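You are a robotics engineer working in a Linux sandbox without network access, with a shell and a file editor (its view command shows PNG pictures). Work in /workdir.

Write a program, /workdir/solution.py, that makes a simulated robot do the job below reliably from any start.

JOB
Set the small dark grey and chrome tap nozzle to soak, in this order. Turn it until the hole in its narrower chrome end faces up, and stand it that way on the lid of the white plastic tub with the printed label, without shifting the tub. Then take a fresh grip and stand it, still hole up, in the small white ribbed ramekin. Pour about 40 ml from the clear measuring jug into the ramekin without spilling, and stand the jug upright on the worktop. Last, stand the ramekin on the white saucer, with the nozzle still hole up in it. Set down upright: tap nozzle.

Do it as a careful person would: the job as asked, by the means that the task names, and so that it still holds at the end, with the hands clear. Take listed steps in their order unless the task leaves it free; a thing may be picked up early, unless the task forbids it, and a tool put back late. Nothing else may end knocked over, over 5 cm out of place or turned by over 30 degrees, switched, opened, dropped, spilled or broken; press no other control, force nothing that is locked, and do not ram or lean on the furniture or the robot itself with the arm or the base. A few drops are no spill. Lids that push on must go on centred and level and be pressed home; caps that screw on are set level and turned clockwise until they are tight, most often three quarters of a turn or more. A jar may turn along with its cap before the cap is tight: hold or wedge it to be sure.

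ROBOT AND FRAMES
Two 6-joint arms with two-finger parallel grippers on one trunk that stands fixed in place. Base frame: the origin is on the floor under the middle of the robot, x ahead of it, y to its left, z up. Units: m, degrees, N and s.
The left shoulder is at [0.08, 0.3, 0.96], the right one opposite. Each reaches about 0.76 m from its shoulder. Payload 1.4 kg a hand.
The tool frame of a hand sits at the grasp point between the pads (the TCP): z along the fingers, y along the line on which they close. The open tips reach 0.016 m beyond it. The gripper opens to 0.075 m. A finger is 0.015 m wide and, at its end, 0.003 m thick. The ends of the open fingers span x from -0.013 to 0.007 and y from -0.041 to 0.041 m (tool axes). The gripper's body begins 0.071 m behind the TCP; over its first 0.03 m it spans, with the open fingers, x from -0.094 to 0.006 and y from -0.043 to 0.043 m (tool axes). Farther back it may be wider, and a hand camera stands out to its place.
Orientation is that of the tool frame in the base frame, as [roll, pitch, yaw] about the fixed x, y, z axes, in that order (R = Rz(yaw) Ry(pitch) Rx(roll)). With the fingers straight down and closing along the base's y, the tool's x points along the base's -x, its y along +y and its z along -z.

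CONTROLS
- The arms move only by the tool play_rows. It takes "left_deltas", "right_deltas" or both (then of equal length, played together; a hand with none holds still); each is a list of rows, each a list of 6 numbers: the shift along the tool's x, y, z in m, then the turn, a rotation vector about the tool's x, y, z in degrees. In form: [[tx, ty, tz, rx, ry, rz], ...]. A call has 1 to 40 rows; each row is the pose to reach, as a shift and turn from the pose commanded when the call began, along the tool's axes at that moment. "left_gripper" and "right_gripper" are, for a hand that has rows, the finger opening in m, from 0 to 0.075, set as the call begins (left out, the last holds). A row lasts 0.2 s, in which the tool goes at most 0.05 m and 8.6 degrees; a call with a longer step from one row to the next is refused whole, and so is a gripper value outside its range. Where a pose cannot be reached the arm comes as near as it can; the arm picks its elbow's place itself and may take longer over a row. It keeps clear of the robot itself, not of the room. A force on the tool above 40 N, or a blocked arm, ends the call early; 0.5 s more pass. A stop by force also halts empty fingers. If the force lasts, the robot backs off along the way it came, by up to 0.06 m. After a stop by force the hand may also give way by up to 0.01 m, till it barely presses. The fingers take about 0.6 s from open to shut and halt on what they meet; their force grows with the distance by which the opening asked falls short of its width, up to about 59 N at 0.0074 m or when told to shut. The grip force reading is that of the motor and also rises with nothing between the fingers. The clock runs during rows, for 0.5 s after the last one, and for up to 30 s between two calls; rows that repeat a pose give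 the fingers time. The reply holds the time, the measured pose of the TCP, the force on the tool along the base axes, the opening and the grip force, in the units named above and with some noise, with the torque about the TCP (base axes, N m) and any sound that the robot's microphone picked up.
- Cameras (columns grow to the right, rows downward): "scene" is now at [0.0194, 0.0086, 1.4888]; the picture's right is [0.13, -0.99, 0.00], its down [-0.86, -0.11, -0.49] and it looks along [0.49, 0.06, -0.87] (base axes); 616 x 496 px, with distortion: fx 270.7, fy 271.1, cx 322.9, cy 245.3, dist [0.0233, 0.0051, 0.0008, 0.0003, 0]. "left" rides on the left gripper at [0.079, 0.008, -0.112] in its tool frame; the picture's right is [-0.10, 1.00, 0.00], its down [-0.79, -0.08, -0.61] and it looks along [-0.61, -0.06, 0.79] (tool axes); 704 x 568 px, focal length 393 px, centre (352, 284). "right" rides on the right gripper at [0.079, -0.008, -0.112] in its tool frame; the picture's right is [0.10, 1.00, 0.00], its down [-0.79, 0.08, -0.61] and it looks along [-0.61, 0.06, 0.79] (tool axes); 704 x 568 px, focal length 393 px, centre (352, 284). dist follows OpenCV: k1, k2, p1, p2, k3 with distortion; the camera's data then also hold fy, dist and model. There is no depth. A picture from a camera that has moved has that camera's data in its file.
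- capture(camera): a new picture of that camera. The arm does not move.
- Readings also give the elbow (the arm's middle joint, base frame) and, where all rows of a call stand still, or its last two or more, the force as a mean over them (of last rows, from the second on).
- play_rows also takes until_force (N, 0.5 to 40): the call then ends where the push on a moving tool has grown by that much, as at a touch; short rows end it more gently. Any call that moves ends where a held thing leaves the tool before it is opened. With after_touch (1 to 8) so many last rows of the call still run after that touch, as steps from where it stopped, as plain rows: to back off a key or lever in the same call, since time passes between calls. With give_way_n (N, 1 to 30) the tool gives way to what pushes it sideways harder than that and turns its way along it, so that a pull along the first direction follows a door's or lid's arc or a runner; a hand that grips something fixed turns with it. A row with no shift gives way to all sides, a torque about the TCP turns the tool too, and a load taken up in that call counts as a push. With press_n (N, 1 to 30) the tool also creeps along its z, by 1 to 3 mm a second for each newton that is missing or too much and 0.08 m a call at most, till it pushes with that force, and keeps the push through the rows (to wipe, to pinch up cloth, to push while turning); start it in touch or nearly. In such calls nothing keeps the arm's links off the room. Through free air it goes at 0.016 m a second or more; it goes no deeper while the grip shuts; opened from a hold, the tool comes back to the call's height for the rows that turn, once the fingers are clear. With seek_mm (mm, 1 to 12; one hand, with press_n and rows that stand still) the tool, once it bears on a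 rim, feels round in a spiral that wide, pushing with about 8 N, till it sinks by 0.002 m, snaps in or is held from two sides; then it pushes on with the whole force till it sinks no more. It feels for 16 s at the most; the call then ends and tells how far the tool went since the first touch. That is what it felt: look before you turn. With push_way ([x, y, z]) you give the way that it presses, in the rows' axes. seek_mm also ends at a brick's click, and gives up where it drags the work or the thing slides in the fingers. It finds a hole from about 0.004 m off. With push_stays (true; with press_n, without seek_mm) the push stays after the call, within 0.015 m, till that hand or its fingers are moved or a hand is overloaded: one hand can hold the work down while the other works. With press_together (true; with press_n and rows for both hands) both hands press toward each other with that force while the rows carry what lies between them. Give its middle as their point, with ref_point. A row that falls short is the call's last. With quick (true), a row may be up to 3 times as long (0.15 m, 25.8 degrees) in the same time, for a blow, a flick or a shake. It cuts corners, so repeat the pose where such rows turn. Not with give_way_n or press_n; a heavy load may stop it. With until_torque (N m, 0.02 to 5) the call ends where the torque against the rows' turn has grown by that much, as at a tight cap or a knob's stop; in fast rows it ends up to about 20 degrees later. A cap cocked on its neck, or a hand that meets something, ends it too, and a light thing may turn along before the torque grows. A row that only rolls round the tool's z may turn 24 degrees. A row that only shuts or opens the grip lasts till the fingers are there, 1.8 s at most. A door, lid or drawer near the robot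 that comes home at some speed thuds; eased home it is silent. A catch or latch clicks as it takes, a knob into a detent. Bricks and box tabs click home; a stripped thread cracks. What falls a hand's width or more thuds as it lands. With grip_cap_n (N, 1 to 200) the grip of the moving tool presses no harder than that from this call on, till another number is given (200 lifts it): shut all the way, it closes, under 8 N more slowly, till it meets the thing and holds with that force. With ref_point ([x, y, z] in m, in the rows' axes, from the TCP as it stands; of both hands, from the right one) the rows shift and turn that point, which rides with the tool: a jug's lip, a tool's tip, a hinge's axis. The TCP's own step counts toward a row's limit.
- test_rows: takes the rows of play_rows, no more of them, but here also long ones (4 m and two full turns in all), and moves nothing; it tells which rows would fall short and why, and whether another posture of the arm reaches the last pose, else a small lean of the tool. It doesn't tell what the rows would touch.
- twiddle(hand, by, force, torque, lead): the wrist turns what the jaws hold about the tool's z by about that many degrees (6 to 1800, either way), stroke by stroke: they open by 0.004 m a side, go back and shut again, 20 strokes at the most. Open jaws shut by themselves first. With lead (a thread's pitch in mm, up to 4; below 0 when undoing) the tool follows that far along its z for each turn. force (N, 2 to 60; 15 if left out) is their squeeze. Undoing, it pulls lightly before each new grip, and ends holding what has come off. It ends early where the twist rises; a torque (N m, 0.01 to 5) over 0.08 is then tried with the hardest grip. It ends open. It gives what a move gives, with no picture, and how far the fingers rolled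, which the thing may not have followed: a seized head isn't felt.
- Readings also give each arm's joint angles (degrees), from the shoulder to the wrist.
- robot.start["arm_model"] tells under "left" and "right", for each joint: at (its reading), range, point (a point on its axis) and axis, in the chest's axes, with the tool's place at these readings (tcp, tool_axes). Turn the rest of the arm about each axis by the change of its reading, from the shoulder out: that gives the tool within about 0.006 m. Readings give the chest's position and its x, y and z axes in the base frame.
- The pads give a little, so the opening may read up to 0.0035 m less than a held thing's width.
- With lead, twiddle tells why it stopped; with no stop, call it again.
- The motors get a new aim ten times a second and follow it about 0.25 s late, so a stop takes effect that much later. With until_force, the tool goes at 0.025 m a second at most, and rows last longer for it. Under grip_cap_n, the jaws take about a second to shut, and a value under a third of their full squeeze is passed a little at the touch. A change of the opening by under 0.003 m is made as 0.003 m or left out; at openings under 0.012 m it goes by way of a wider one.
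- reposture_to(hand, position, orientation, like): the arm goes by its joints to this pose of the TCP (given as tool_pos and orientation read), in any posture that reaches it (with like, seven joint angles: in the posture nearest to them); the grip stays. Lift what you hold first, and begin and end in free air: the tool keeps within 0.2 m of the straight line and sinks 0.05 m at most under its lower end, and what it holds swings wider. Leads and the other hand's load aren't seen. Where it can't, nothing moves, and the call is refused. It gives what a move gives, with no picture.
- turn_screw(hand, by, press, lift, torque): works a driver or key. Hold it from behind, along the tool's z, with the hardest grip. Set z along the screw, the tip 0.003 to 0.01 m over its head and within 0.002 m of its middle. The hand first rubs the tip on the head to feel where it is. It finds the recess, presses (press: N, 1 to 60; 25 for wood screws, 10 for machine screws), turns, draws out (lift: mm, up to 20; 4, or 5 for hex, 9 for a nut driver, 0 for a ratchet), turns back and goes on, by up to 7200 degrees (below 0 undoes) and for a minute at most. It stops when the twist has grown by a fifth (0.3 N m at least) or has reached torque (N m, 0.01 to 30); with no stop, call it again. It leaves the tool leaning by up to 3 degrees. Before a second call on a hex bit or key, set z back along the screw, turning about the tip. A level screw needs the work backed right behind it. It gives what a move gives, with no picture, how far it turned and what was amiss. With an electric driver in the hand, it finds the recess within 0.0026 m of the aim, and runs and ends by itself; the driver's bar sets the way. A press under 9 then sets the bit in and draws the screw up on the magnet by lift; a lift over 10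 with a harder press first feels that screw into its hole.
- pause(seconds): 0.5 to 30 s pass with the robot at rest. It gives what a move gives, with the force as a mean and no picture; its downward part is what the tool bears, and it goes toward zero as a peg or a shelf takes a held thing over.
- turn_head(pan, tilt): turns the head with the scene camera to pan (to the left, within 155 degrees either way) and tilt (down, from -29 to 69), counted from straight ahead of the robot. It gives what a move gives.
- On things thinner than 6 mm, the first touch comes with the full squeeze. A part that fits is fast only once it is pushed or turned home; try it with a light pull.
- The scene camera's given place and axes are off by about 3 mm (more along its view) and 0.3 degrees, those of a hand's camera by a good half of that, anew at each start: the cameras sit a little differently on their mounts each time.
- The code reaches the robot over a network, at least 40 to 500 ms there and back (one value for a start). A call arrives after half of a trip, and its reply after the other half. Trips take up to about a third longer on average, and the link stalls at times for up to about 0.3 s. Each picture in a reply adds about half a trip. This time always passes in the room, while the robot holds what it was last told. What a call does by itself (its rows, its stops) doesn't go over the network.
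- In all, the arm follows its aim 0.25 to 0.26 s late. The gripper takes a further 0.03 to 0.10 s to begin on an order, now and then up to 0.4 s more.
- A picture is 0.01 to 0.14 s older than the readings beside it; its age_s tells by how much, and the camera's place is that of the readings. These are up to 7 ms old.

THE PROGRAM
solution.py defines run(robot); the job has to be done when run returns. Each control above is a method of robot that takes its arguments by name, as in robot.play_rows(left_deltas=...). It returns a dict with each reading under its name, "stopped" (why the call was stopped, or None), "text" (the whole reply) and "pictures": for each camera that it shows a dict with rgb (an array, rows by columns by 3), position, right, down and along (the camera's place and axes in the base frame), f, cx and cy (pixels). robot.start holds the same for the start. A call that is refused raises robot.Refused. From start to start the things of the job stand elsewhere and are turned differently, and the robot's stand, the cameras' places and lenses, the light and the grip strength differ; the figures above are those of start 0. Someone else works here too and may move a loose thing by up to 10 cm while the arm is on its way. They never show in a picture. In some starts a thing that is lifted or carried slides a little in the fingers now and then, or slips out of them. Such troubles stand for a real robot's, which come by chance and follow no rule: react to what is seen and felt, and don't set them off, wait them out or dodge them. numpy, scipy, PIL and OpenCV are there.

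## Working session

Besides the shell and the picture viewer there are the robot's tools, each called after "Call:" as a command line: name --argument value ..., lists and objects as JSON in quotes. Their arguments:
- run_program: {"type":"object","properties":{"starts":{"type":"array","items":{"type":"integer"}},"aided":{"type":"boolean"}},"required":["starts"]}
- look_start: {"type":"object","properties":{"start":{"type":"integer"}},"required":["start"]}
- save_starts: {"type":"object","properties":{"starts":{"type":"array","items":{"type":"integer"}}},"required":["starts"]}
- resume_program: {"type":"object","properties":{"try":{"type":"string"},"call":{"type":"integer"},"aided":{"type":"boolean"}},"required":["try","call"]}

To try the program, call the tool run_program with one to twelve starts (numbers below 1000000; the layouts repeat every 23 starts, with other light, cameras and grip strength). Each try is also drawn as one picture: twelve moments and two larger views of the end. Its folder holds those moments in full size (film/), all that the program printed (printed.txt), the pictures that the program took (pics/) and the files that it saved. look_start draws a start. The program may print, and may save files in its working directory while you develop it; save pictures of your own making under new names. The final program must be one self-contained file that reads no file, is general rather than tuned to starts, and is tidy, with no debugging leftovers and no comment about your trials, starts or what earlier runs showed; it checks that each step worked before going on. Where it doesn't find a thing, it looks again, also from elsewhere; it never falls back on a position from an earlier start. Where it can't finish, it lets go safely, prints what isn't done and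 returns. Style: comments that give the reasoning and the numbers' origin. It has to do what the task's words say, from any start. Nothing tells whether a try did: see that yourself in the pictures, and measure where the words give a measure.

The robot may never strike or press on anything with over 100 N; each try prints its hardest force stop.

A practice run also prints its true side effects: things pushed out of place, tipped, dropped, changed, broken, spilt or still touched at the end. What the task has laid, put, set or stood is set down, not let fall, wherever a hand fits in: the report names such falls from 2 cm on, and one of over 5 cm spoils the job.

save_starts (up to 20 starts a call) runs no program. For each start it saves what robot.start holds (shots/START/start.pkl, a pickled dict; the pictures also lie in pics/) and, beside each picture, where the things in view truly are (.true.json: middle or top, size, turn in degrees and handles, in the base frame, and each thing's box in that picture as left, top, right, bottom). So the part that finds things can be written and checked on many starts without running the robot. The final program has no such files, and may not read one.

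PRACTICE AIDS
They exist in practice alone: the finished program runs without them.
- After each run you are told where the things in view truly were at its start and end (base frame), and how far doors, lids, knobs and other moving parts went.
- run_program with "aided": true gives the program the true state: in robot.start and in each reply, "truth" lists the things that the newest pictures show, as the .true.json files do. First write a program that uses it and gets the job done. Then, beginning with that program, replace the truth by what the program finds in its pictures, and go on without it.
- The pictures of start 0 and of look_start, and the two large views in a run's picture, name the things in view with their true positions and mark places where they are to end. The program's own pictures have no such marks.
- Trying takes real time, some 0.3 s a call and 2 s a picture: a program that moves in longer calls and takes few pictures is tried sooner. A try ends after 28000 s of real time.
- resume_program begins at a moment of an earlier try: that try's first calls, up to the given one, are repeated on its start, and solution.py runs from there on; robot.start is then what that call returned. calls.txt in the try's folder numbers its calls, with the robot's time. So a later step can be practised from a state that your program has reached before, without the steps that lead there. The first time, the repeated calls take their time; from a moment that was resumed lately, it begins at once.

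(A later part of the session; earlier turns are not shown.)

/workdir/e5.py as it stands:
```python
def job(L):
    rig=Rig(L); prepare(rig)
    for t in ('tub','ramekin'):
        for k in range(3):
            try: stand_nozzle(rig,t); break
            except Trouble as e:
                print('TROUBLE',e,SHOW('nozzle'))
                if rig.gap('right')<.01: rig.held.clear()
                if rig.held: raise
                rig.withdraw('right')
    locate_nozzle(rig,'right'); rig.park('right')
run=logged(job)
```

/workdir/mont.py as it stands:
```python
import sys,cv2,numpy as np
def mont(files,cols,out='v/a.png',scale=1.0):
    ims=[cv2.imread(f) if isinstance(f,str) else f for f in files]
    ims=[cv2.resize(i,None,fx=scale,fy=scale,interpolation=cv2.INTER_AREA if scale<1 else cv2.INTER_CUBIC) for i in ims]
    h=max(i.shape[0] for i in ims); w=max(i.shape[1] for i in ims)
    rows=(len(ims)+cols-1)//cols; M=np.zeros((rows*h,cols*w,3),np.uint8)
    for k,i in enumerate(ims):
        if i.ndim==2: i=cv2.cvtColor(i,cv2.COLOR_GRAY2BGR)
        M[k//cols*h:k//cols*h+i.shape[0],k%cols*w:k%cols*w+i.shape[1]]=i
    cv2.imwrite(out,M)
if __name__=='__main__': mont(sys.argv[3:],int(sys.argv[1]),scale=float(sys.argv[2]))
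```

View /workdir/v/a.png

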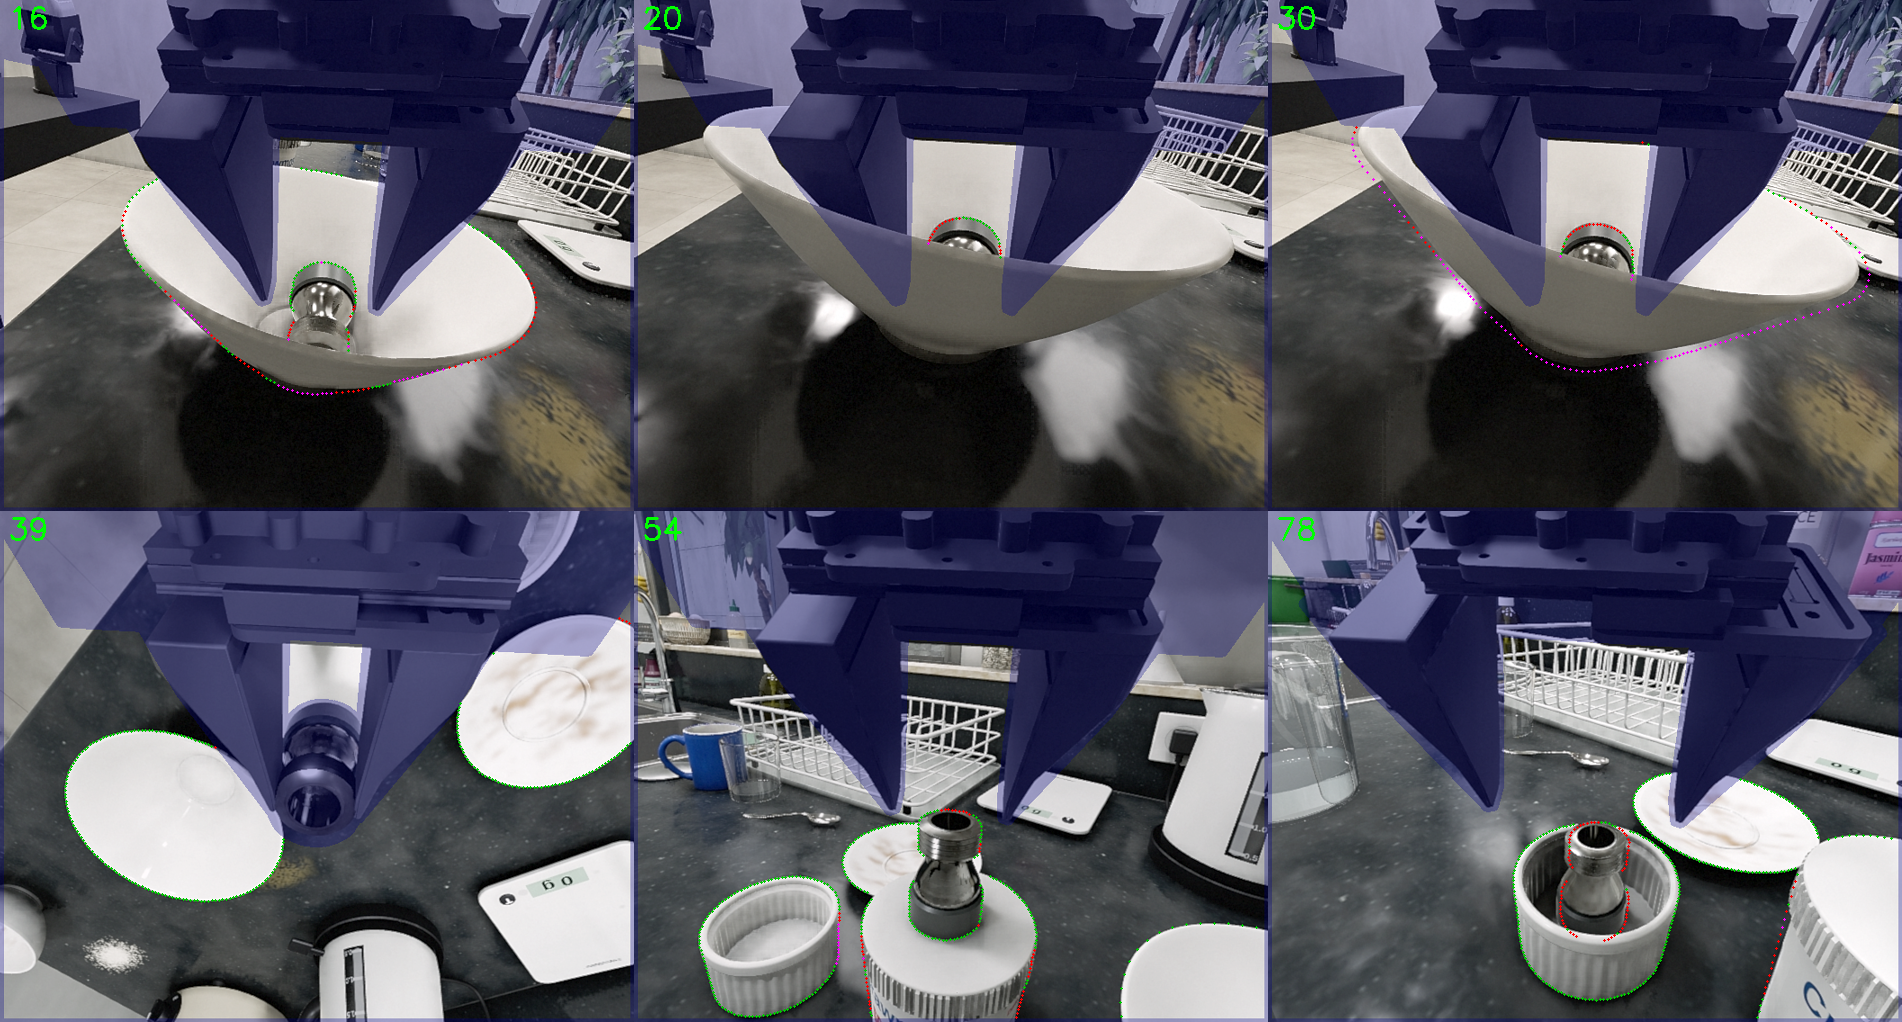

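```bash
cd /workdir; ls; ls src; wc -l src/*.py harness.py e5.py dev.py; cat src/p1_geom.py src/p2_view.py
```

```text
base.py
cal.pkl
cam.py
dev.py
e1.py
e2.py
e3.py
e4.py
e5.py
e6.py
fit.py
harness.py
jugviews.pkl
kin.py
lib.py
mont.py
nozviews.pkl
pics
runs
shots
solution.py
src
start0
t1.py
t10.py
t11.py
t12.py
t13.py
t14.py
t15.py
t16.py
t17.py
t18.py
t19.py
t2.py
t20.py
t21.py
t22.py
t23.py
t3.py
t4.py
t5.py
t6.py
t7.py
t8.py
t9.py
tab.py
tl.py
tp.py
tv.py
v
p1_geom.py
p2_view.py
p3_shapes.py
p4_world.py
p4b_find.py
p5_motion.py
p6_nozzle.py
  156 src/p1_geom.py
  161 src/p2_view.py
  117 src/p3_shapes.py
  237 src/p4_world.py
  144 src/p4b_find.py
  313 src/p5_motion.py
  206 src/p6_nozzle.py
   32 harness.py
   12 e5.py
   67 dev.py
 1445 total
import itertools

import cv2
import numpy as np
from scipy.spatial.transform import Rotation

# ---------------------------------------------------------------- geometry
# Lengths are in m and angles in radians, in the base frame unless said otherwise.
# A pose is a 4 x 4 matrix, and most helpers take whole stacks of them.

DEG = np.pi / 180
X, Y, Z = np.eye(3)


def unit(v):
    return v / np.maximum(np.linalg.norm(v, axis=-1, keepdims=True), 1e-12)


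def level(azimuth):
    """The level unit vector with that azimuth."""
    return np.stack([np.cos(azimuth), np.sin(azimuth), np.zeros_like(azimuth)], -1)


def azimuth_of(v):
    return np.arctan2(v[..., 1], v[..., 0])


def wrap(angle):
    return (angle + np.pi) % (2 * np.pi) - np.pi


def angle_between(a, b):
    return np.arccos(np.clip((unit(a) * unit(b)).sum(-1), -1, 1))


def shift(v):
    v = np.asarray(v, float)
    pose = np.zeros(v.shape[:-1] + (4, 4)) + np.eye(4)
    pose[..., :3, 3] = v
    return pose


def turn(rotvec, about=None):
    """The turn by a rotation vector, about the origin or about a given point."""
    rotvec = np.asarray(rotvec, float)
    pose = shift(0 * rotvec)
    matrices = Rotation.from_rotvec(rotvec.reshape(-1, 3)).as_matrix()
    pose[..., :3, :3] = matrices.reshape(rotvec.shape + (3,))
    return pose if about is None else shift(about) @ pose @ shift(-np.asarray(about))


def spin(axis, angle, about=None):
    return turn(np.asarray(angle, float)[..., None] * axis, about)


def rotvec_of(pose):
    rotvec = Rotation.from_matrix(pose[..., :3, :3].reshape(-1, 3, 3)).as_rotvec()
    return rotvec.reshape(pose.shape[:-2] + (3,))


def origin(pose):
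    return pose[..., :3, 3]


def inverse(pose):
    back = shift(0 * origin(pose))
    back[..., :3, :3] = np.swapaxes(pose[..., :3, :3], -1, -2)
    return back @ shift(-origin(pose))


def carry(pose, points):
    """Points (n x 3) given in the frame of the pose, as seen from outside it."""
    return np.asarray(points) @ np.swapaxes(pose[..., :3, :3], -1, -2) + pose[..., None, :3, 3]


def nudge(pose, six):
    """The pose shifted by six[:3] and turned about its own origin by six[3:]."""
    return shift(six[..., :3]) @ turn(six[..., 3:], origin(pose)) @ pose


def difference(pose, other):
    """The six numbers that nudge `other` onto `pose`."""
    return np.concatenate([origin(pose) - origin(other), rotvec_of(pose @ inverse(other))], -1)


def blend(start, end, count):
    """Poses along the straight way from start to end, both included; the way is the last stack axis."""
    six = difference(end, start)[..., None, :] * np.linspace(0, 1, count)[:, None]
    return nudge(start[..., None, :, :], six)


def grid(*axes):
    """All combinations of the given values, one flat array for each."""
    return [a.ravel() for a in np.meshgrid(*axes, indexing="ij")]


def pointing(azimuth, pitch, roll=0.0):
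    """The tool's orientation: pitch 0 is straight down; at roll 0 the camera is on the low side."""
    return spin(Z, azimuth) @ spin(Y, np.pi - np.asarray(pitch)) @ spin(Z, roll)


# ---------------------------------------------------------------- kinematics
# Sizes as robot.start["arm_model"] gives them with the arm stretched out ahead.
# The left arm is the mirror image of the right one, so a sign tells them apart.

SIDE = {"left": 1.0, "right": -1.0}
JOINTS = [0, 1, 3, 4, 5, 6]  # the third of the seven readings is a dummy
LOWEST = np.array([-148, -88, 2, -88, 2, -118]) * DEG
HIGHEST = np.array([173, 118, 175, 88, 178, 118]) * DEG
SHOULDER_OFFSET, UPPER_ARM, WRIST_LINK = 0.02, 0.264, 0.074
FOREARM = np.array([0.245, 0.0, 0.06])
WRIST_TO_TCP = np.array([0.044, 0.0, 0.1663])  # tool axes


def arm_base(hand):
    return np.array([0.06, 0.3 * SIDE[hand], 0.96])


def forward(hand, q):
    """The tool's pose, and the places of the elbow and the two wrist joints."""
    sign = -SIDE[hand]
    q = np.moveaxis(q, -1, 0)
    elbow = (shift(arm_base(hand)) @ spin(Z, sign * q[0]) @ shift(SHOULDER_OFFSET * X)
             @ spin(Y, q[1]) @ shift(UPPER_ARM * Z))
    forearm_end = elbow @ spin(Y, q[2] - np.pi / 2) @ shift(FOREARM)
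    wrist = forearm_end @ spin(Y, q[3]) @ shift(WRIST_LINK * X)
    tool = (wrist @ spin(Z, sign * (np.pi / 2 - q[4])) @ spin(X, sign * q[5])
            @ spin(Y, np.pi / 2) @ shift(WRIST_TO_TCP))
    return tool, np.stack([origin(elbow), origin(forearm_end), origin(wrist)], -2)


def backward(hand, tool):
    """Joint angles with the elbow up, and how much farther the arm could stretch (below 0: too far)."""
    sign = -SIDE[hand]
    wrist = origin(tool @ shift(-WRIST_TO_TCP)) - arm_base(hand)
    heading = azimuth_of(wrist)
    local = spin(Z, -heading) @ tool
    fingers = local[..., :3, 2]
    pitch = np.arctan2(-fingers[..., 2], fingers[..., 0])
    pitch = np.where(pitch < -np.pi / 2, pitch + 2 * np.pi, pitch)
    yaw = np.arcsin(np.clip(fingers[..., 1], -1, 1))
    rest = spin(Z, -yaw) @ spin(Y, -pitch) @ local
    roll = np.arctan2(rest[..., 2, 1], rest[..., 1, 1])
    ahead = np.hypot(wrist[..., 0], wrist[..., 1]) - SHOULDER_OFFSET - WRIST_LINK * np.cos(pitch)
    above = wrist[..., 2] + WRIST_LINK * np.sin(pitch)
    span, forearm = np.hypot(ahead, above), np.linalg.norm(FOREARM)
    cosine = (span ** 2 - UPPER_ARM ** 2 - forearm ** 2) / (2 * UPPER_ARM * forearm)
    bend = np.arccos(np.clip(cosine, -1, 1))
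    shoulder = (np.arctan2(ahead, above)
                - np.arctan2(forearm * np.sin(bend), UPPER_ARM + forearm * np.cos(bend)))
    elbow = bend + np.arctan2(FOREARM[2], FOREARM[0])
    q = [sign * heading, shoulder, elbow, pitch - shoulder - elbow + np.pi / 2,
         np.pi / 2 - sign * yaw, sign * roll]
    return np.stack(q, -1), UPPER_ARM + forearm - span


# ---------------------------------------------------------------- pictures
# Everything is measured in one way: a model's outline is drawn into the picture, the nearest
# edges are sought across it, and the model's numbers are moved until the two agree.

def sample(image, uv):
    """The image's values at pixel places, interpolated."""
    flat = np.clip(uv, -9, 9999).astype(np.float32).reshape(-1, 2)
    rows = -(-len(flat) // 1024)  # remap takes at most 32767 places a row
    table = np.resize(flat, (max(rows, 1), 1024, 2))
    values = cv2.remap(image, table, None, cv2.INTER_LINEAR, borderMode=cv2.BORDER_CONSTANT)
    return values.reshape((-1,) + image.shape[2:])[:len(flat)].reshape(uv.shape[:-1] + image.shape[2:])


def blur(image, sigma):
    return cv2.GaussianBlur(image, (0, 0), sigma)


def circle(radius, height, count=120):
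    return radius * level(np.arange(count) * 2 * np.pi / count) + height * Z


def solid(rings):
    """Points on a body of revolution that is given as (radius, height) pairs."""
    return np.vstack([circle(*ring) for ring in rings])


def across(tangents):
    return unit(np.stack([tangents[:, 1], -tangents[:, 0]], -1))


class View:
    """One picture. `given` is the camera's pose as told, `pose` the best estimate of it."""

    def __init__(self, camera, picture):
        self.camera = camera
        self.rgb = picture["rgb"].astype(np.float32)
        self.grey = blur(self.rgb.mean(2), 0.7)
        self.given = shift(picture["position"])
        axes = np.array([picture["right"], picture["down"], picture["along"]]).T
        self.given[:3, :3] = Rotation.from_matrix(axes).as_matrix()
        self.pose = self.given
        self.focal = np.array([picture["f"], picture.get("fy", picture["f"])])
        self.middle = np.array([picture["cx"], picture["cy"]]) - 0.5  # pixel centres are whole numbers
        self.distortion = picture.get("dist", np.zeros(5))
        self.free = np.zeros(self.grey.shape, np.uint8)  # 1 where nothing of the robot is in the way
        self.free[4:-4, 4:-4] = 1

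    def project(self, points, pose=None):
        local = carry(inverse(self.pose if pose is None else pose), points)
        x, y = np.moveaxis(np.clip(local[..., :2] / np.maximum(local[..., 2:], 1e-3), -3, 3), -1, 0)
        k1, k2, p1, p2, k3 = self.distortion
        r2 = x * x + y * y
        radial = 1 + r2 * (k1 + r2 * (k2 + r2 * k3))
        bent = [x * radial + 2 * p1 * x * y + p2 * (r2 + 2 * x * x),
                y * radial + 2 * p2 * x * y + p1 * (r2 + 2 * y * y)]
        return np.stack(bent, -1) * self.focal + self.middle

    def in_front(self, points):
        return bool((carry(inverse(self.pose), points)[:, 2] > 0.015).all())

    def cover(self, points, margin=0, pose=None):
        """A mask of the picture's part that a convex body covers, widened by a margin in pixels."""
        mask = np.zeros_like(self.free)
        pose = self.pose if pose is None else pose
        points = points[carry(inverse(pose), points)[:, 2] > 0.005]
        if len(points) > 2:
            hull = cv2.convexHull(np.round(self.project(points, pose)).astype(np.int32))
            cv2.fillConvexPoly(mask, hull, 1)
            if margin:
                cv2.polylines(mask, [hull], True, int(margin > 0), 2 * abs(margin))
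        return mask

    def outline(self, points, pose, camera=None):
        """Evenly spaced points on a convex body's silhouette, in its own frame, with outward normals."""
        uv = self.project(carry(pose, points), camera)
        corners = cv2.convexHull(uv.astype(np.float32), returnPoints=False)[:, 0]
        corners = np.append(corners, corners[0])
        sides = np.diff(uv[corners], axis=0)
        walked = np.append(0, np.cumsum(np.linalg.norm(sides, axis=1) + 1e-9))
        stops = np.linspace(0, walked[-1], int(np.clip(walked[-1] / 4, 32, 200)), endpoint=False)
        side = np.searchsorted(walked, stops, "right") - 1
        part = ((stops - walked[side]) / np.diff(walked)[side])[:, None]
        return points[corners[side]] * (1 - part) + points[corners[side + 1]] * part, across(sides[side])

    def edges(self, uv, normals, reach, kind):
        """Offset and strength of the best edge across each point, the nearer ones preferred.

        kind: "light" or "dark" for a body lighter or darker than its ground, "either", or "line"
        for a thin light line. Strength is in grey levels.
        """
        steps = np.arange(-reach - 3, reach + 3.1, 0.5)
        along = np.stack([-normals[:, 1], normals[:, 0]], -1)[:, None]
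        places = uv[:, None] + normals[:, None] * steps[:, None]
        cut = sum(sample(self.grey, places + side * along) for side in (-1.2, 0, 1.2)) / 3
        if kind == "line":
            response = cut[:, 6:-6] - (cut[:, :-12] + cut[:, 12:]) / 2 - np.abs(cut[:, :-12] - cut[:, 12:]) / 4
        else:
            fall = cut[:, 4:-8] - cut[:, 8:-4]
            response = {"light": fall, "dark": -fall, "either": np.abs(fall)}[kind]
        steps = steps[6:-6]
        response = response * (sample(self.free, places[:, 6:-6]) > 0)
        best = np.clip((response * np.exp(-0.5 * (steps / reach) ** 2)).argmax(1), 1, len(steps) - 2)
        before, peak, after = (response[np.arange(len(uv)), best + k] for k in (-1, 0, 1))
        fine = np.clip((before - after) / np.minimum(2 * (before - 2 * peak + after), -1e-6), -1, 1)
        return steps[best] + 0.5 * fine, peak


class Trace:
    """Outline points of one thing in one view; pixels(x) tells where they fall for the numbers x."""

    def __init__(self, name, view, pixels, normals, kind, contrast=10.0, within=1.3):
        self.name, self.view, self.pixels, self.normals = name, view, pixels, normals
        self.kind, self.contrast, self.within = kind, contrast, within


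def fit(traces, start, covariance, reaches, mean=None):
    """Fit numbers x, with a Gaussian prior, so that the outlines traces(x) lie on edges.

    The search narrows through `reaches` (pixels). Returns x, its covariance, and for each traced
    thing how many points were in view and how many of them ended on an edge.
    """
    x = np.array(start, float)
    mean = x.copy() if mean is None else mean
    prior = np.linalg.inv(covariance)
    information, support = prior, {}
    for reach in reaches:
        parts = [t for t in traces(x) if len(t.normals)]
        if not parts:
            return x, np.linalg.inv(information), {}
        found = [t.view.edges(t.pixels(x), t.normals, reach, t.kind) for t in parts]
        strong = np.concatenate([strength > t.contrast for t, (_, strength) in zip(parts, found)])

        def depths(numbers):
            return np.concatenate([(t.pixels(numbers) * t.normals).sum(1) for t in parts])

        here = depths(x)
        goal = here + np.concatenate([offset for offset, _ in found])
        slope = np.array([(depths(x + 1e-5 * e) - here) / 1e-5 for e in np.eye(len(x))]).T
        step = np.zeros(len(x))
        scale = max(reach / 4, 0.7)
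        for _ in range(5):
            # Cauchy weights shed wrong edges. Neighbouring points err alike, so each counts as
            # no better than 1.5 px, though it is found to a fifth of a pixel.
            miss = here + slope @ step - goal
            weight = strong / (1 + (miss / scale) ** 2) / max(scale, 1.5) ** 2
            information = slope.T @ (slope * weight[:, None]) + prior
            step -= np.linalg.solve(information, slope.T @ (weight * miss) + prior @ (x + step - mean))
        within = np.concatenate([np.full(len(t.normals), t.within) for t in parts])
        hits = strong & (np.abs(depths(x + step) - goal) < within)
        x = x + step
        names = np.concatenate([[t.name] * len(t.normals) for t in parts])
        support = {t.name: (int((names == t.name).sum()), int(hits[names == t.name].sum())) for t in parts}
    return x, np.linalg.inv(information), support


def share(support, name, least=20):
    """The share of a thing's outline that lay on edges; 0 if too little of it was in view."""
    points, hits = support.get(name, (0, 0))
    return hits / max(points, least)
```

```bash
cd /workdir; cat src/p3_shapes.py src/p4_world.py
```

```text
# ---------------------------------------------------------------- shapes
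# Sizes were measured by fitting outlines to close pictures of the things and of the hand.

WORKTOP = 0.85

# The white things, as (radius, height) rings of their silhouettes; the last ring is the top edge.
RINGS = {
    "bowl": [(0.0349, 0.0), (0.0603, 0.0318), (0.0949, 0.083), (0.0945, 0.0845)],
    "tub": [(0.0411, 0.0007), (0.0473, 0.0797), (0.0479, 0.0924), (0.0468, 0.0941)],
    "ramekin": [(0.0429, 0.0009), (0.0452, 0.0438), (0.0449, 0.0453)],
    "saucer": [(0.0752, 0.0183), (0.0747, 0.0195)],
}
BODIES = {name: solid(rings) for name, rings in RINGS.items()}

# The jug's frame has x toward the handle. Its rim is a circle that bulges out into the spout.
JUG_HEIGHT, JUG_RADIUS, JUG_FOOT, SPOUT, SPOUT_WIDTH = 0.144, 0.0584, 0.049, 0.0118, 17.3 * DEG
AROUND = np.arange(-180, 180, 3) * DEG
JUG_RIM = (level(AROUND + np.pi) * (JUG_RADIUS + SPOUT * np.exp(-(AROUND / SPOUT_WIDTH) ** 2))[:, None]
           + JUG_HEIGHT * Z)
LIP = np.array([-JUG_RADIUS - SPOUT, 0.0, JUG_HEIGHT])
HANDLE = np.array([(0.07, 0, 0.134), (0.085, 0, 0.132)] + [(0.094, 0, z) for z in np.arange(0.04, 0.125, 0.016)])

# The nozzle's frame has z from the middle of the grey spray face to the hole. Its convex parts are
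# the grey band, the chrome cone and neck, and the thread.
NOZZLE_PARTS = [solid(rings) for rings in (
    [(0.0183, 0.0), (0.0198, 0.0015), (0.0198, 0.016), (0.0192, 0.0165)],
    [(0.0185, 0.0165), (0.0185, 0.021), (0.0128, 0.036)],
    [(0.0128, 0.036), (0.0128, 0.043)],
    [(0.0145, 0.0425), (0.016, 0.0435), (0.016, 0.056), (0.015, 0.057)])]
NOZZLE_LENGTH, THREAD_WIDTH = 0.057, 0.032
LYING = shift(0.0187 * Z) @ spin(Y, 95.5 * DEG) @ shift(-0.029 * Z)  # resting on its band and its thread
RAMEKIN_INSIDE = 0.038
SEATS = {"bowl": 0.007, "tub": 0.095, "ramekin": 0.008, "saucer": 0.006}  # how high each bears a thing

BODIES["nozzle"] = np.vstack(NOZZLE_PARTS)
BODIES["jug"] = np.vstack([JUG_RIM, circle(JUG_FOOT, 0.0)])

# A finger's corners in the tool frame, y counted outward from its pad: the outer edge from the
# tip to the shoulder, the inner edge from the tip to the root, and the tip's other corner.
FINGER = np.array([(0.0061, 0.0025, 0.0159), (0.0082, 0.0061, -0.0138), (0.0079, 0.0201, -0.0468),
                   (-0.005, 0.0, 0.0163), (-0.0263, 0.0003, -0.0098), (-0.0535, 0.0025, -0.0395),
                   (0.0052, 0.0, 0.016)])
FINGER_ROOT = np.array([(0.008, 0.0, -0.071), (0.008, 0.024, -0.071),
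                        (-0.07, 0.0, -0.071), (-0.07, 0.024, -0.071)])
PALM = np.stack(grid([-0.094, 0.004], [-0.062, 0.062], [-0.1, -0.064]), -1)
OPEN = 0.075


def finger(gap, side, corners=FINGER):
    return (corners + gap / 2 * Y) * [1, side, 1]


def hand_parts(gap):
    """The convex parts of a hand that its camera sees."""
    return [PALM] + [finger(gap, side, np.vstack([FINGER, FINGER_ROOT])) for side in (-1, 1)]


# ---- for keeping clear: things are what lies under a profile, the robot and its load are balls

def distance_table(profile):
    """Signed distance from a round thing, by millimetres of height (rows) and of radius (columns)."""
    inside = np.zeros((400, 400), np.uint8)
    corners = [(0, 0)] + profile + [(profile[-1][0], 0)]
    cv2.fillPoly(inside, [np.round(np.array(corners) * 1000).astype(np.int32)], 1)
    outward, inward = (cv2.distanceTransform(m, cv2.DIST_L2, cv2.DIST_MASK_PRECISE) for m in (1 - inside, inside))
    return (outward - inward) / 1000


DISTANCES = {name: distance_table(profile) for name, profile in {
    "bowl": [(0, 0.007), (0.029, 0.007), (0.056, 0.033), (0.091, 0.085), (0.095, 0.085)],
    "tub": [(0, 0.095), (0.048, 0.095)],
    "ramekin": [(0, 0.008), (0.036, 0.008), (0.04, 0.046), (0.045, 0.046)],
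    "saucer": [(0, 0.006), (0.04, 0.007), (0.075, 0.02)],
    "jug": [(0, 0.04), (0.05, 0.04), (0.057, 0.145), (0.06, 0.145)],
    "handle": [(0, 0.14), (0.013, 0.14)],
    "nozzle": [(0, NOZZLE_LENGTH), (0.017, NOZZLE_LENGTH), (0.017, 0.025), (0.02, 0.02)],
}.items()}


def balls(centres, radius):
    centres = np.reshape(centres, (-1, 3))
    return np.column_stack([centres, np.full(len(centres), radius)])


def hand_balls(gap):
    """A hand as balls (x, y, z, radius) in the tool frame: fingers, palm, motor, camera and its stalk."""
    z = np.linspace(0.016, -0.064, 11)
    thickness = np.interp(-z, [-0.016, 0.047, 0.064], [0.003, 0.02, 0.022])
    back = np.linspace(-0.006, -0.094, 11)  # the hollow back of a finger counts as filled
    front = np.full(len(z), 0.007)
    sections = [(front, 0 * z), (front, thickness), (back, 0 * z), (back, thickness), ((back + front) / 2, thickness)]
    skin = np.vstack([np.column_stack([x, y, z]) for x, y in sections])
    return np.vstack([balls([finger(gap, side, skin) for side in (-1, 1)], 0.0),
                      balls(np.stack(grid([-0.078, -0.044, -0.01], [-0.028, 0, 0.028], [-0.087]), -1), 0.018),
                      balls([(-0.044, 0, -0.125)], 0.034), balls([(-0.083, 0, -0.113)], 0.018),
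                      balls([(0.086, -0.008, -0.118), (0.086, 0.008, -0.118)], 0.018),
                      balls([(x, 0, -0.121) for x in (0.0, 0.02, 0.04, 0.06)], 0.008)])


def arm_balls(joints):
    """The forearm and the wrist as balls, from the places of their joints."""
    elbow, forearm_end, wrist = np.moveaxis(joints, -2, 0)
    centres = [elbow + part * (forearm_end - elbow) for part in (0, 0.25, 0.5, 0.75, 1)] + [wrist]
    return np.stack(centres, -2), np.full(6, 0.042)


LOADS = {
    "nozzle": np.vstack([balls(circle(0.017, 0.003, 8), 0.003), balls([(0, 0, 0.042)], 0.016)]),
    "ramekin": balls([circle(0.04, z, 16) for z in (0.005, 0.04)], 0.005),
    "jug": np.vstack([balls([circle(np.interp(z, [0, JUG_HEIGHT], [JUG_FOOT, JUG_RADIUS]) - 0.003, z, 16)
                             for z in np.linspace(0.003, JUG_HEIGHT - 0.003, 6)], 0.003),
                      balls(LIP, 0.001), balls(HANDLE, 0.01)]),
}
# Weight (N) and height of the middle of weight, as reckoned from how far each makes an arm sag.
WEIGHTS = {"nozzle": (0.5, 0.025), "ramekin": (2.0, 0.02), "jug": (3.0, 0.045)}


# ---------------------------------------------------------------- where everything is
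# The readings of an arm are off by degrees, but in an orderly way: each joint has an offset, the
# arm's foot and its camera sit a little askew. One Kalman filter holds these errors together with
# the places of the things, so that every picture of a white thing also tells where the hand is.

JOINT_SPREAD = np.array([1.0, 1.0, 1.0, 3.0, 1.5, 2.5]) * DEG
JOINT_PLAY = 0.12 * DEG  # how much an offset changes from one posture to the next
SEEN = 0.6  # the share of an outline that must lie on edges


def six(length, angle):
    return np.repeat([length, angle], 3)


def loop_normals(uv):
    return across(np.roll(uv, -1, 0) - np.roll(uv, 1, 0))


def outline_of(name, view, pose, camera=None):
    """What to seek of a thing: points in its own frame, their normals, the kind of edge and its least contrast."""
    if name == "jug":  # clear plastic shows little but its rim, as a thin light line
        return JUG_RIM, loop_normals(view.project(carry(pose, JUG_RIM), camera)), "line", 5.0
    if name in RINGS:
        return *view.outline(BODIES[name], pose, camera), "light", 10.0
    # The nozzle's cone mirrors its ground, so only the band and the thread have sure edges.
    whole = sum(view.cover(carry(pose, part[::3]), 0, camera) for part in NOZZLE_PARTS)
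    points, normals = map(np.vstack, zip(*(view.outline(NOZZLE_PARTS[k], pose, camera) for k in (0, -1))))
    outer = sample(whole, view.project(carry(pose, points), camera) + 2 * normals) == 0
    return points[outer], normals[outer], "either", 8.0


class World:
    def __init__(self, mounts):
        self.mounts = mounts  # each hand camera's nominal pose in its tool frame
        spreads = {"scene": six(0.005, 0.4 * DEG)}
        for hand in SIDE:
            spreads[hand, "joints"] = JOINT_SPREAD
            spreads[hand, "foot"] = six(0.008, 0.5 * DEG)
            spreads[hand, "camera"] = six(0.002, 0.2 * DEG)
        for name in BODIES:
            spreads[name] = np.array([0.1, 0.1, 1.0])  # x, y and the turn about the upright
        ends = np.cumsum([len(s) for s in spreads.values()])
        self.slot = {key: np.arange(end - len(s), end) for (key, s), end in zip(spreads.items(), ends)}
        self.x = np.zeros(ends[-1])
        self.covariance = np.diag(np.concatenate(list(spreads.values())) ** 2)
        self.floor = {}  # the height on which each thing stands; held and unfound things have none
        self.host = None  # the white thing that bears the nozzle, if any
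        self.lying = True  # whether the nozzle lies on its side

    # ---- what the state means

    def foot(self, hand, x):
        return nudge(shift(arm_base(hand)), x[self.slot[hand, "foot"]]) @ shift(-arm_base(hand))

    def arm(self, hand, q, x=None):
        """The true pose of the tool, and the true places of the joints, at the readings q."""
        x = self.x if x is None else x
        tool, joints = forward(hand, q + x[self.slot[hand, "joints"]])
        return self.foot(hand, x) @ tool, carry(self.foot(hand, x), joints)

    def readings_for(self, hand, tool):
        q, slack = backward(hand, inverse(self.foot(hand, self.x)) @ tool)
        return q - self.x[self.slot[hand, "joints"]], slack

    def mount(self, hand, x=None):
        return nudge(self.mounts[hand], (self.x if x is None else x)[self.slot[hand, "camera"]])

    def camera(self, view, x):
        if view.camera == "scene":
            return nudge(view.given, x[self.slot["scene"]])
        return self.arm(view.camera, view.q, x)[0] @ self.mount(view.camera, x)

    def standing(self, name, place):
        pose = shift([place[0], place[1], self.floor.get(name, WORKTOP)]) @ spin(Z, place[2])
        return pose @ LYING if name == "nozzle" and self.lying else pose

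    def pose(self, name):
        return self.standing(name, self.x[self.slot[name]])

    def where(self, name):
        return origin(self.pose(name))

    def put(self, name, place, floor=WORKTOP):
        """Start a thing's place anew, as good to about 2 cm."""
        slot = self.slot[name]
        self.x[slot[:len(place)]] = place
        self.covariance[slot] = self.covariance[:, slot] = 0
        self.covariance[slot, slot] = np.array([0.02, 0.02, 0.3]) ** 2
        self.floor[name] = floor

    def loosen(self, key, spread):
        self.covariance[self.slot[key], self.slot[key]] += spread ** 2

    # ---- keeping clear

    def room(self, centres, radii, ignore=()):
        """The least distance of balls (the last stack axis) from the worktop and the things on it."""
        obstacles = [(name, self.where(name)) for name in self.floor if name not in ignore]
        if "jug" in dict(obstacles):
            obstacles += [("handle", p) for p in carry(self.pose("jug"), [-0.058 * X, 0.07 * X, 0.088 * X])]
        distance = centres[..., 2] - WORKTOP + ("worktop" in ignore)
        for name, foot in obstacles:
            offset = centres - foot
            row, column = (np.clip(np.round(v * 1000), 0, 399).astype(int)
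                           for v in (offset[..., 2], np.hypot(offset[..., 0], offset[..., 1])))
            distance = np.minimum(distance, DISTANCES[name][row, column])
        return (distance - radii).min(-1)

    def ease(self, hand, tool):
        """How far poses stay within the arm's limits, in radians; a centimetre of reach counts as 10 degrees."""
        q, slack = self.readings_for(hand, tool)
        return np.minimum(np.minimum(q - LOWEST, HIGHEST - q).min(-1), slack * 1000 * DEG)

    # ---- learning from pictures

    def expect(self, measure):
        """What the numbers measure(x) should be, how they depend on the state, and how sure that is."""
        mean = measure(self.x)
        slope = np.array([(measure(self.x + 1e-5 * e) - mean) / 1e-5 for e in np.eye(len(self.x))]).T
        return mean, slope, slope @ self.covariance @ slope.T + 1e-8 * np.eye(len(mean))

    def absorb(self, expected, fitted, certainty):
        mean, slope, spread = expected
        gain = self.covariance @ slope.T @ np.linalg.inv(spread)
        self.x = self.x + gain @ (fitted - mean)
        self.covariance = self.covariance - gain @ (spread - certainty) @ gain.T

    def see_fingers(self, view, gap):
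        """Learn how a camera sits on its hand, from the open fingers before a plain ground."""
        hand = view.camera
        edges = []
        for side in (-1, 1):
            corners = finger(gap, side)
            for a, b, outward, count in ((0, 1, 1, 8), (1, 2, 1, 8), (3, 4, -1, 8), (4, 5, -1, 6), (6, 0, 1, 2)):
                edges.append((corners[a] + np.linspace(0.2, 0.8, count)[:, None] * (corners[b] - corners[a]),
                              outward * side))
        points = np.vstack([line for line, _ in edges])
        normals = np.vstack([across(np.gradient(view.project(line, self.mounts[hand]), axis=0)) * sign
                             for line, sign in edges])
        trace = Trace("fingers", view, lambda z: view.project(points, nudge(self.mounts[hand], z)), normals, "dark")
        expected = self.expect(lambda x: x[self.slot[hand, "camera"]])
        z, certainty, support = fit(lambda z: [trace], expected[0], expected[2], (20, 14, 9, 5, 3, 3))
        if share(support, "fingers") > SEEN:
            self.absorb(expected, z, certainty)
        return share(support, "fingers")

    def traces(self, view, names, z):
        """The outlines of things for z = (the camera's nudge, then the place of each thing)."""
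        camera = nudge(view.pose, z[:6])
        poses = {name: self.pose(name) for name in self.floor}
        poses.update({name: self.standing(name, z[6 + 3 * k:9 + 3 * k]) for k, name in enumerate(names)})
        covers = {name: view.cover(carry(pose, BODIES[name][::4]), 4, camera) for name, pose in poses.items()}
        far = {name: np.linalg.norm(origin(pose) - origin(camera)) for name, pose in poses.items()}
        result = []
        for k, name in enumerate(names):
            points, normals, kind, contrast = outline_of(name, view, poses[name], camera)
            placed = carry(poses[name], points)
            uv = view.project(placed, camera)
            clear = sample(view.free, uv) > 0
            for other, cover in covers.items():
                if name == "nozzle" and other == self.host:  # what is below the host's rim shows only through it
                    top = carry(poses[other], circle(*RINGS[other][-1]))
                    clear &= (placed[:, 2] > top[0, 2]) | (sample(view.cover(top, -3, camera), uv) > 0)
                elif other != name and (far[other] < far[name] or name in RINGS and other != "jug"):
                    clear &= sample(cover, uv) == 0  # hidden, or white before a light ground

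            def pixels(z, k=k, name=name, points=points[clear]):
                return view.project(carry(self.standing(name, z[6 + 3 * k:9 + 3 * k]), points), nudge(view.pose, z[:6]))

            within = max(1.3, 0.0008 * view.focal[0] / far[name])  # the shapes are good to 0.8 mm
            result.append(Trace(name, view, pixels, normals[clear], kind, contrast, within))
        return result

    def in_view(self, view, name):
        top = carry(self.pose(name), BODIES[name][-120::5] if name != "jug" else JUG_RIM[::5])
        steep = unit(origin(view.pose) - top.mean(0))[2] > 0.2  # flatter views show a rim as a line
        return steep and view.in_front(top) and sample(view.free, view.project(top)).sum() >= 5

    def aim(self, view, names):
        """A first guess at a hand camera's nudge: the turn about the wrist that suits the edges best."""
        z = np.concatenate([np.zeros(6)] + [self.x[self.slot[name]] for name in names])
        smooth = blur(np.log(view.grey + 20), 3)
        slopes = np.dstack([np.gradient(smooth, axis=1), np.gradient(smooth, axis=0)])
        slopes *= cv2.erode(view.free, np.ones((9, 9), np.uint8))[..., None]
        outlines = [view.outline(BODIES[name], self.pose(name)) for name in names]
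        points = np.vstack([carry(self.pose(name), p[::3]) for name, (p, _) in zip(names, outlines)])
        normals = np.vstack([n[::3] for _, n in outlines])
        steps = np.arange(-8, 8.1, 1.0) * DEG
        turns = np.stack(grid(steps, steps, steps), -1)
        poses = turn(turns, origin(self.arm(view.camera, view.q)[0] @ shift(-WRIST_TO_TCP))) @ view.pose
        score = np.clip(-(sample(slopes, view.project(points, poses)) * normals).sum(-1), -0.06, 0.06).sum(-1)
        score *= np.exp(-0.5 * (turns ** 2).sum(1) / (12 * DEG) ** 2)
        return difference(poses[score.argmax()], view.pose)

    def match(self, view, names, nudged, slack, reaches):
        """Fit the camera and the named things, each allowed to lie off its place by a further `slack`."""
        def measure(x):
            return np.concatenate([difference(self.camera(view, x), view.pose)] + [x[self.slot[n]] for n in names])

        mean, _, spread = expected = self.expect(measure)
        spread = spread + np.diag([0] * 6 + [slack ** 2] * 3 * len(names))
        start = np.append(nudged, mean[6:])
        z, certainty, support = fit(lambda z: self.traces(view, names, z), start, spread, reaches, mean)
        return expected, z, certainty, {name: share(support, name) > SEEN for name in support if support[name][0] >= 20}

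    def see(self, view, also=None):
        """Learn from the white things in a picture, and from one more.

        Returns, for each of them that enough is in view of, whether it is where it should be.
        """
        if view.camera != "scene":
            self.loosen((view.camera, "joints"), JOINT_PLAY)
        view.pose = self.camera(view, self.x)
        names = [name for name in self.floor if (name in RINGS or name == also) and self.in_view(view, name)]
        if not names:
            return {}
        spread = self.expect(lambda x: difference(self.camera(view, x), view.pose))[2]
        unsure = np.trace(spread[3:, 3:]) > (1.5 * DEG) ** 2
        nudged = self.aim(view, [name for name in names if name in RINGS] or names) if unsure else np.zeros(6)

        # First let each thing go where its edges are, so that one that was moved can't mislead.
        (mean, _, _), z, certainty, verdicts = self.match(view, names, nudged, 0 if unsure else 0.01, (20, 12, 7, 4, 3))
        for k, name in enumerate(names):
            place = slice(6 + 3 * k, 8 + 3 * k)
            doubt = np.sqrt(np.trace(certainty[place, place]))
            if verdicts.get(name) and np.linalg.norm(z[place] - mean[place]) > 0.004 + 2 * doubt:
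                self.put(name, z[6 + 3 * k:9 + 3 * k], self.floor[name])
        seen = [name for name in names if verdicts.get(name)]
        if seen:
            expected, z, certainty, closer = self.match(view, seen, z[:6], 0.0, (12, 6, 3, 3))
            verdicts.update(closer)
            if any(closer.values()):
                self.absorb(expected, z, certainty)
                view.pose = self.camera(view, self.x)
        return verdicts
```

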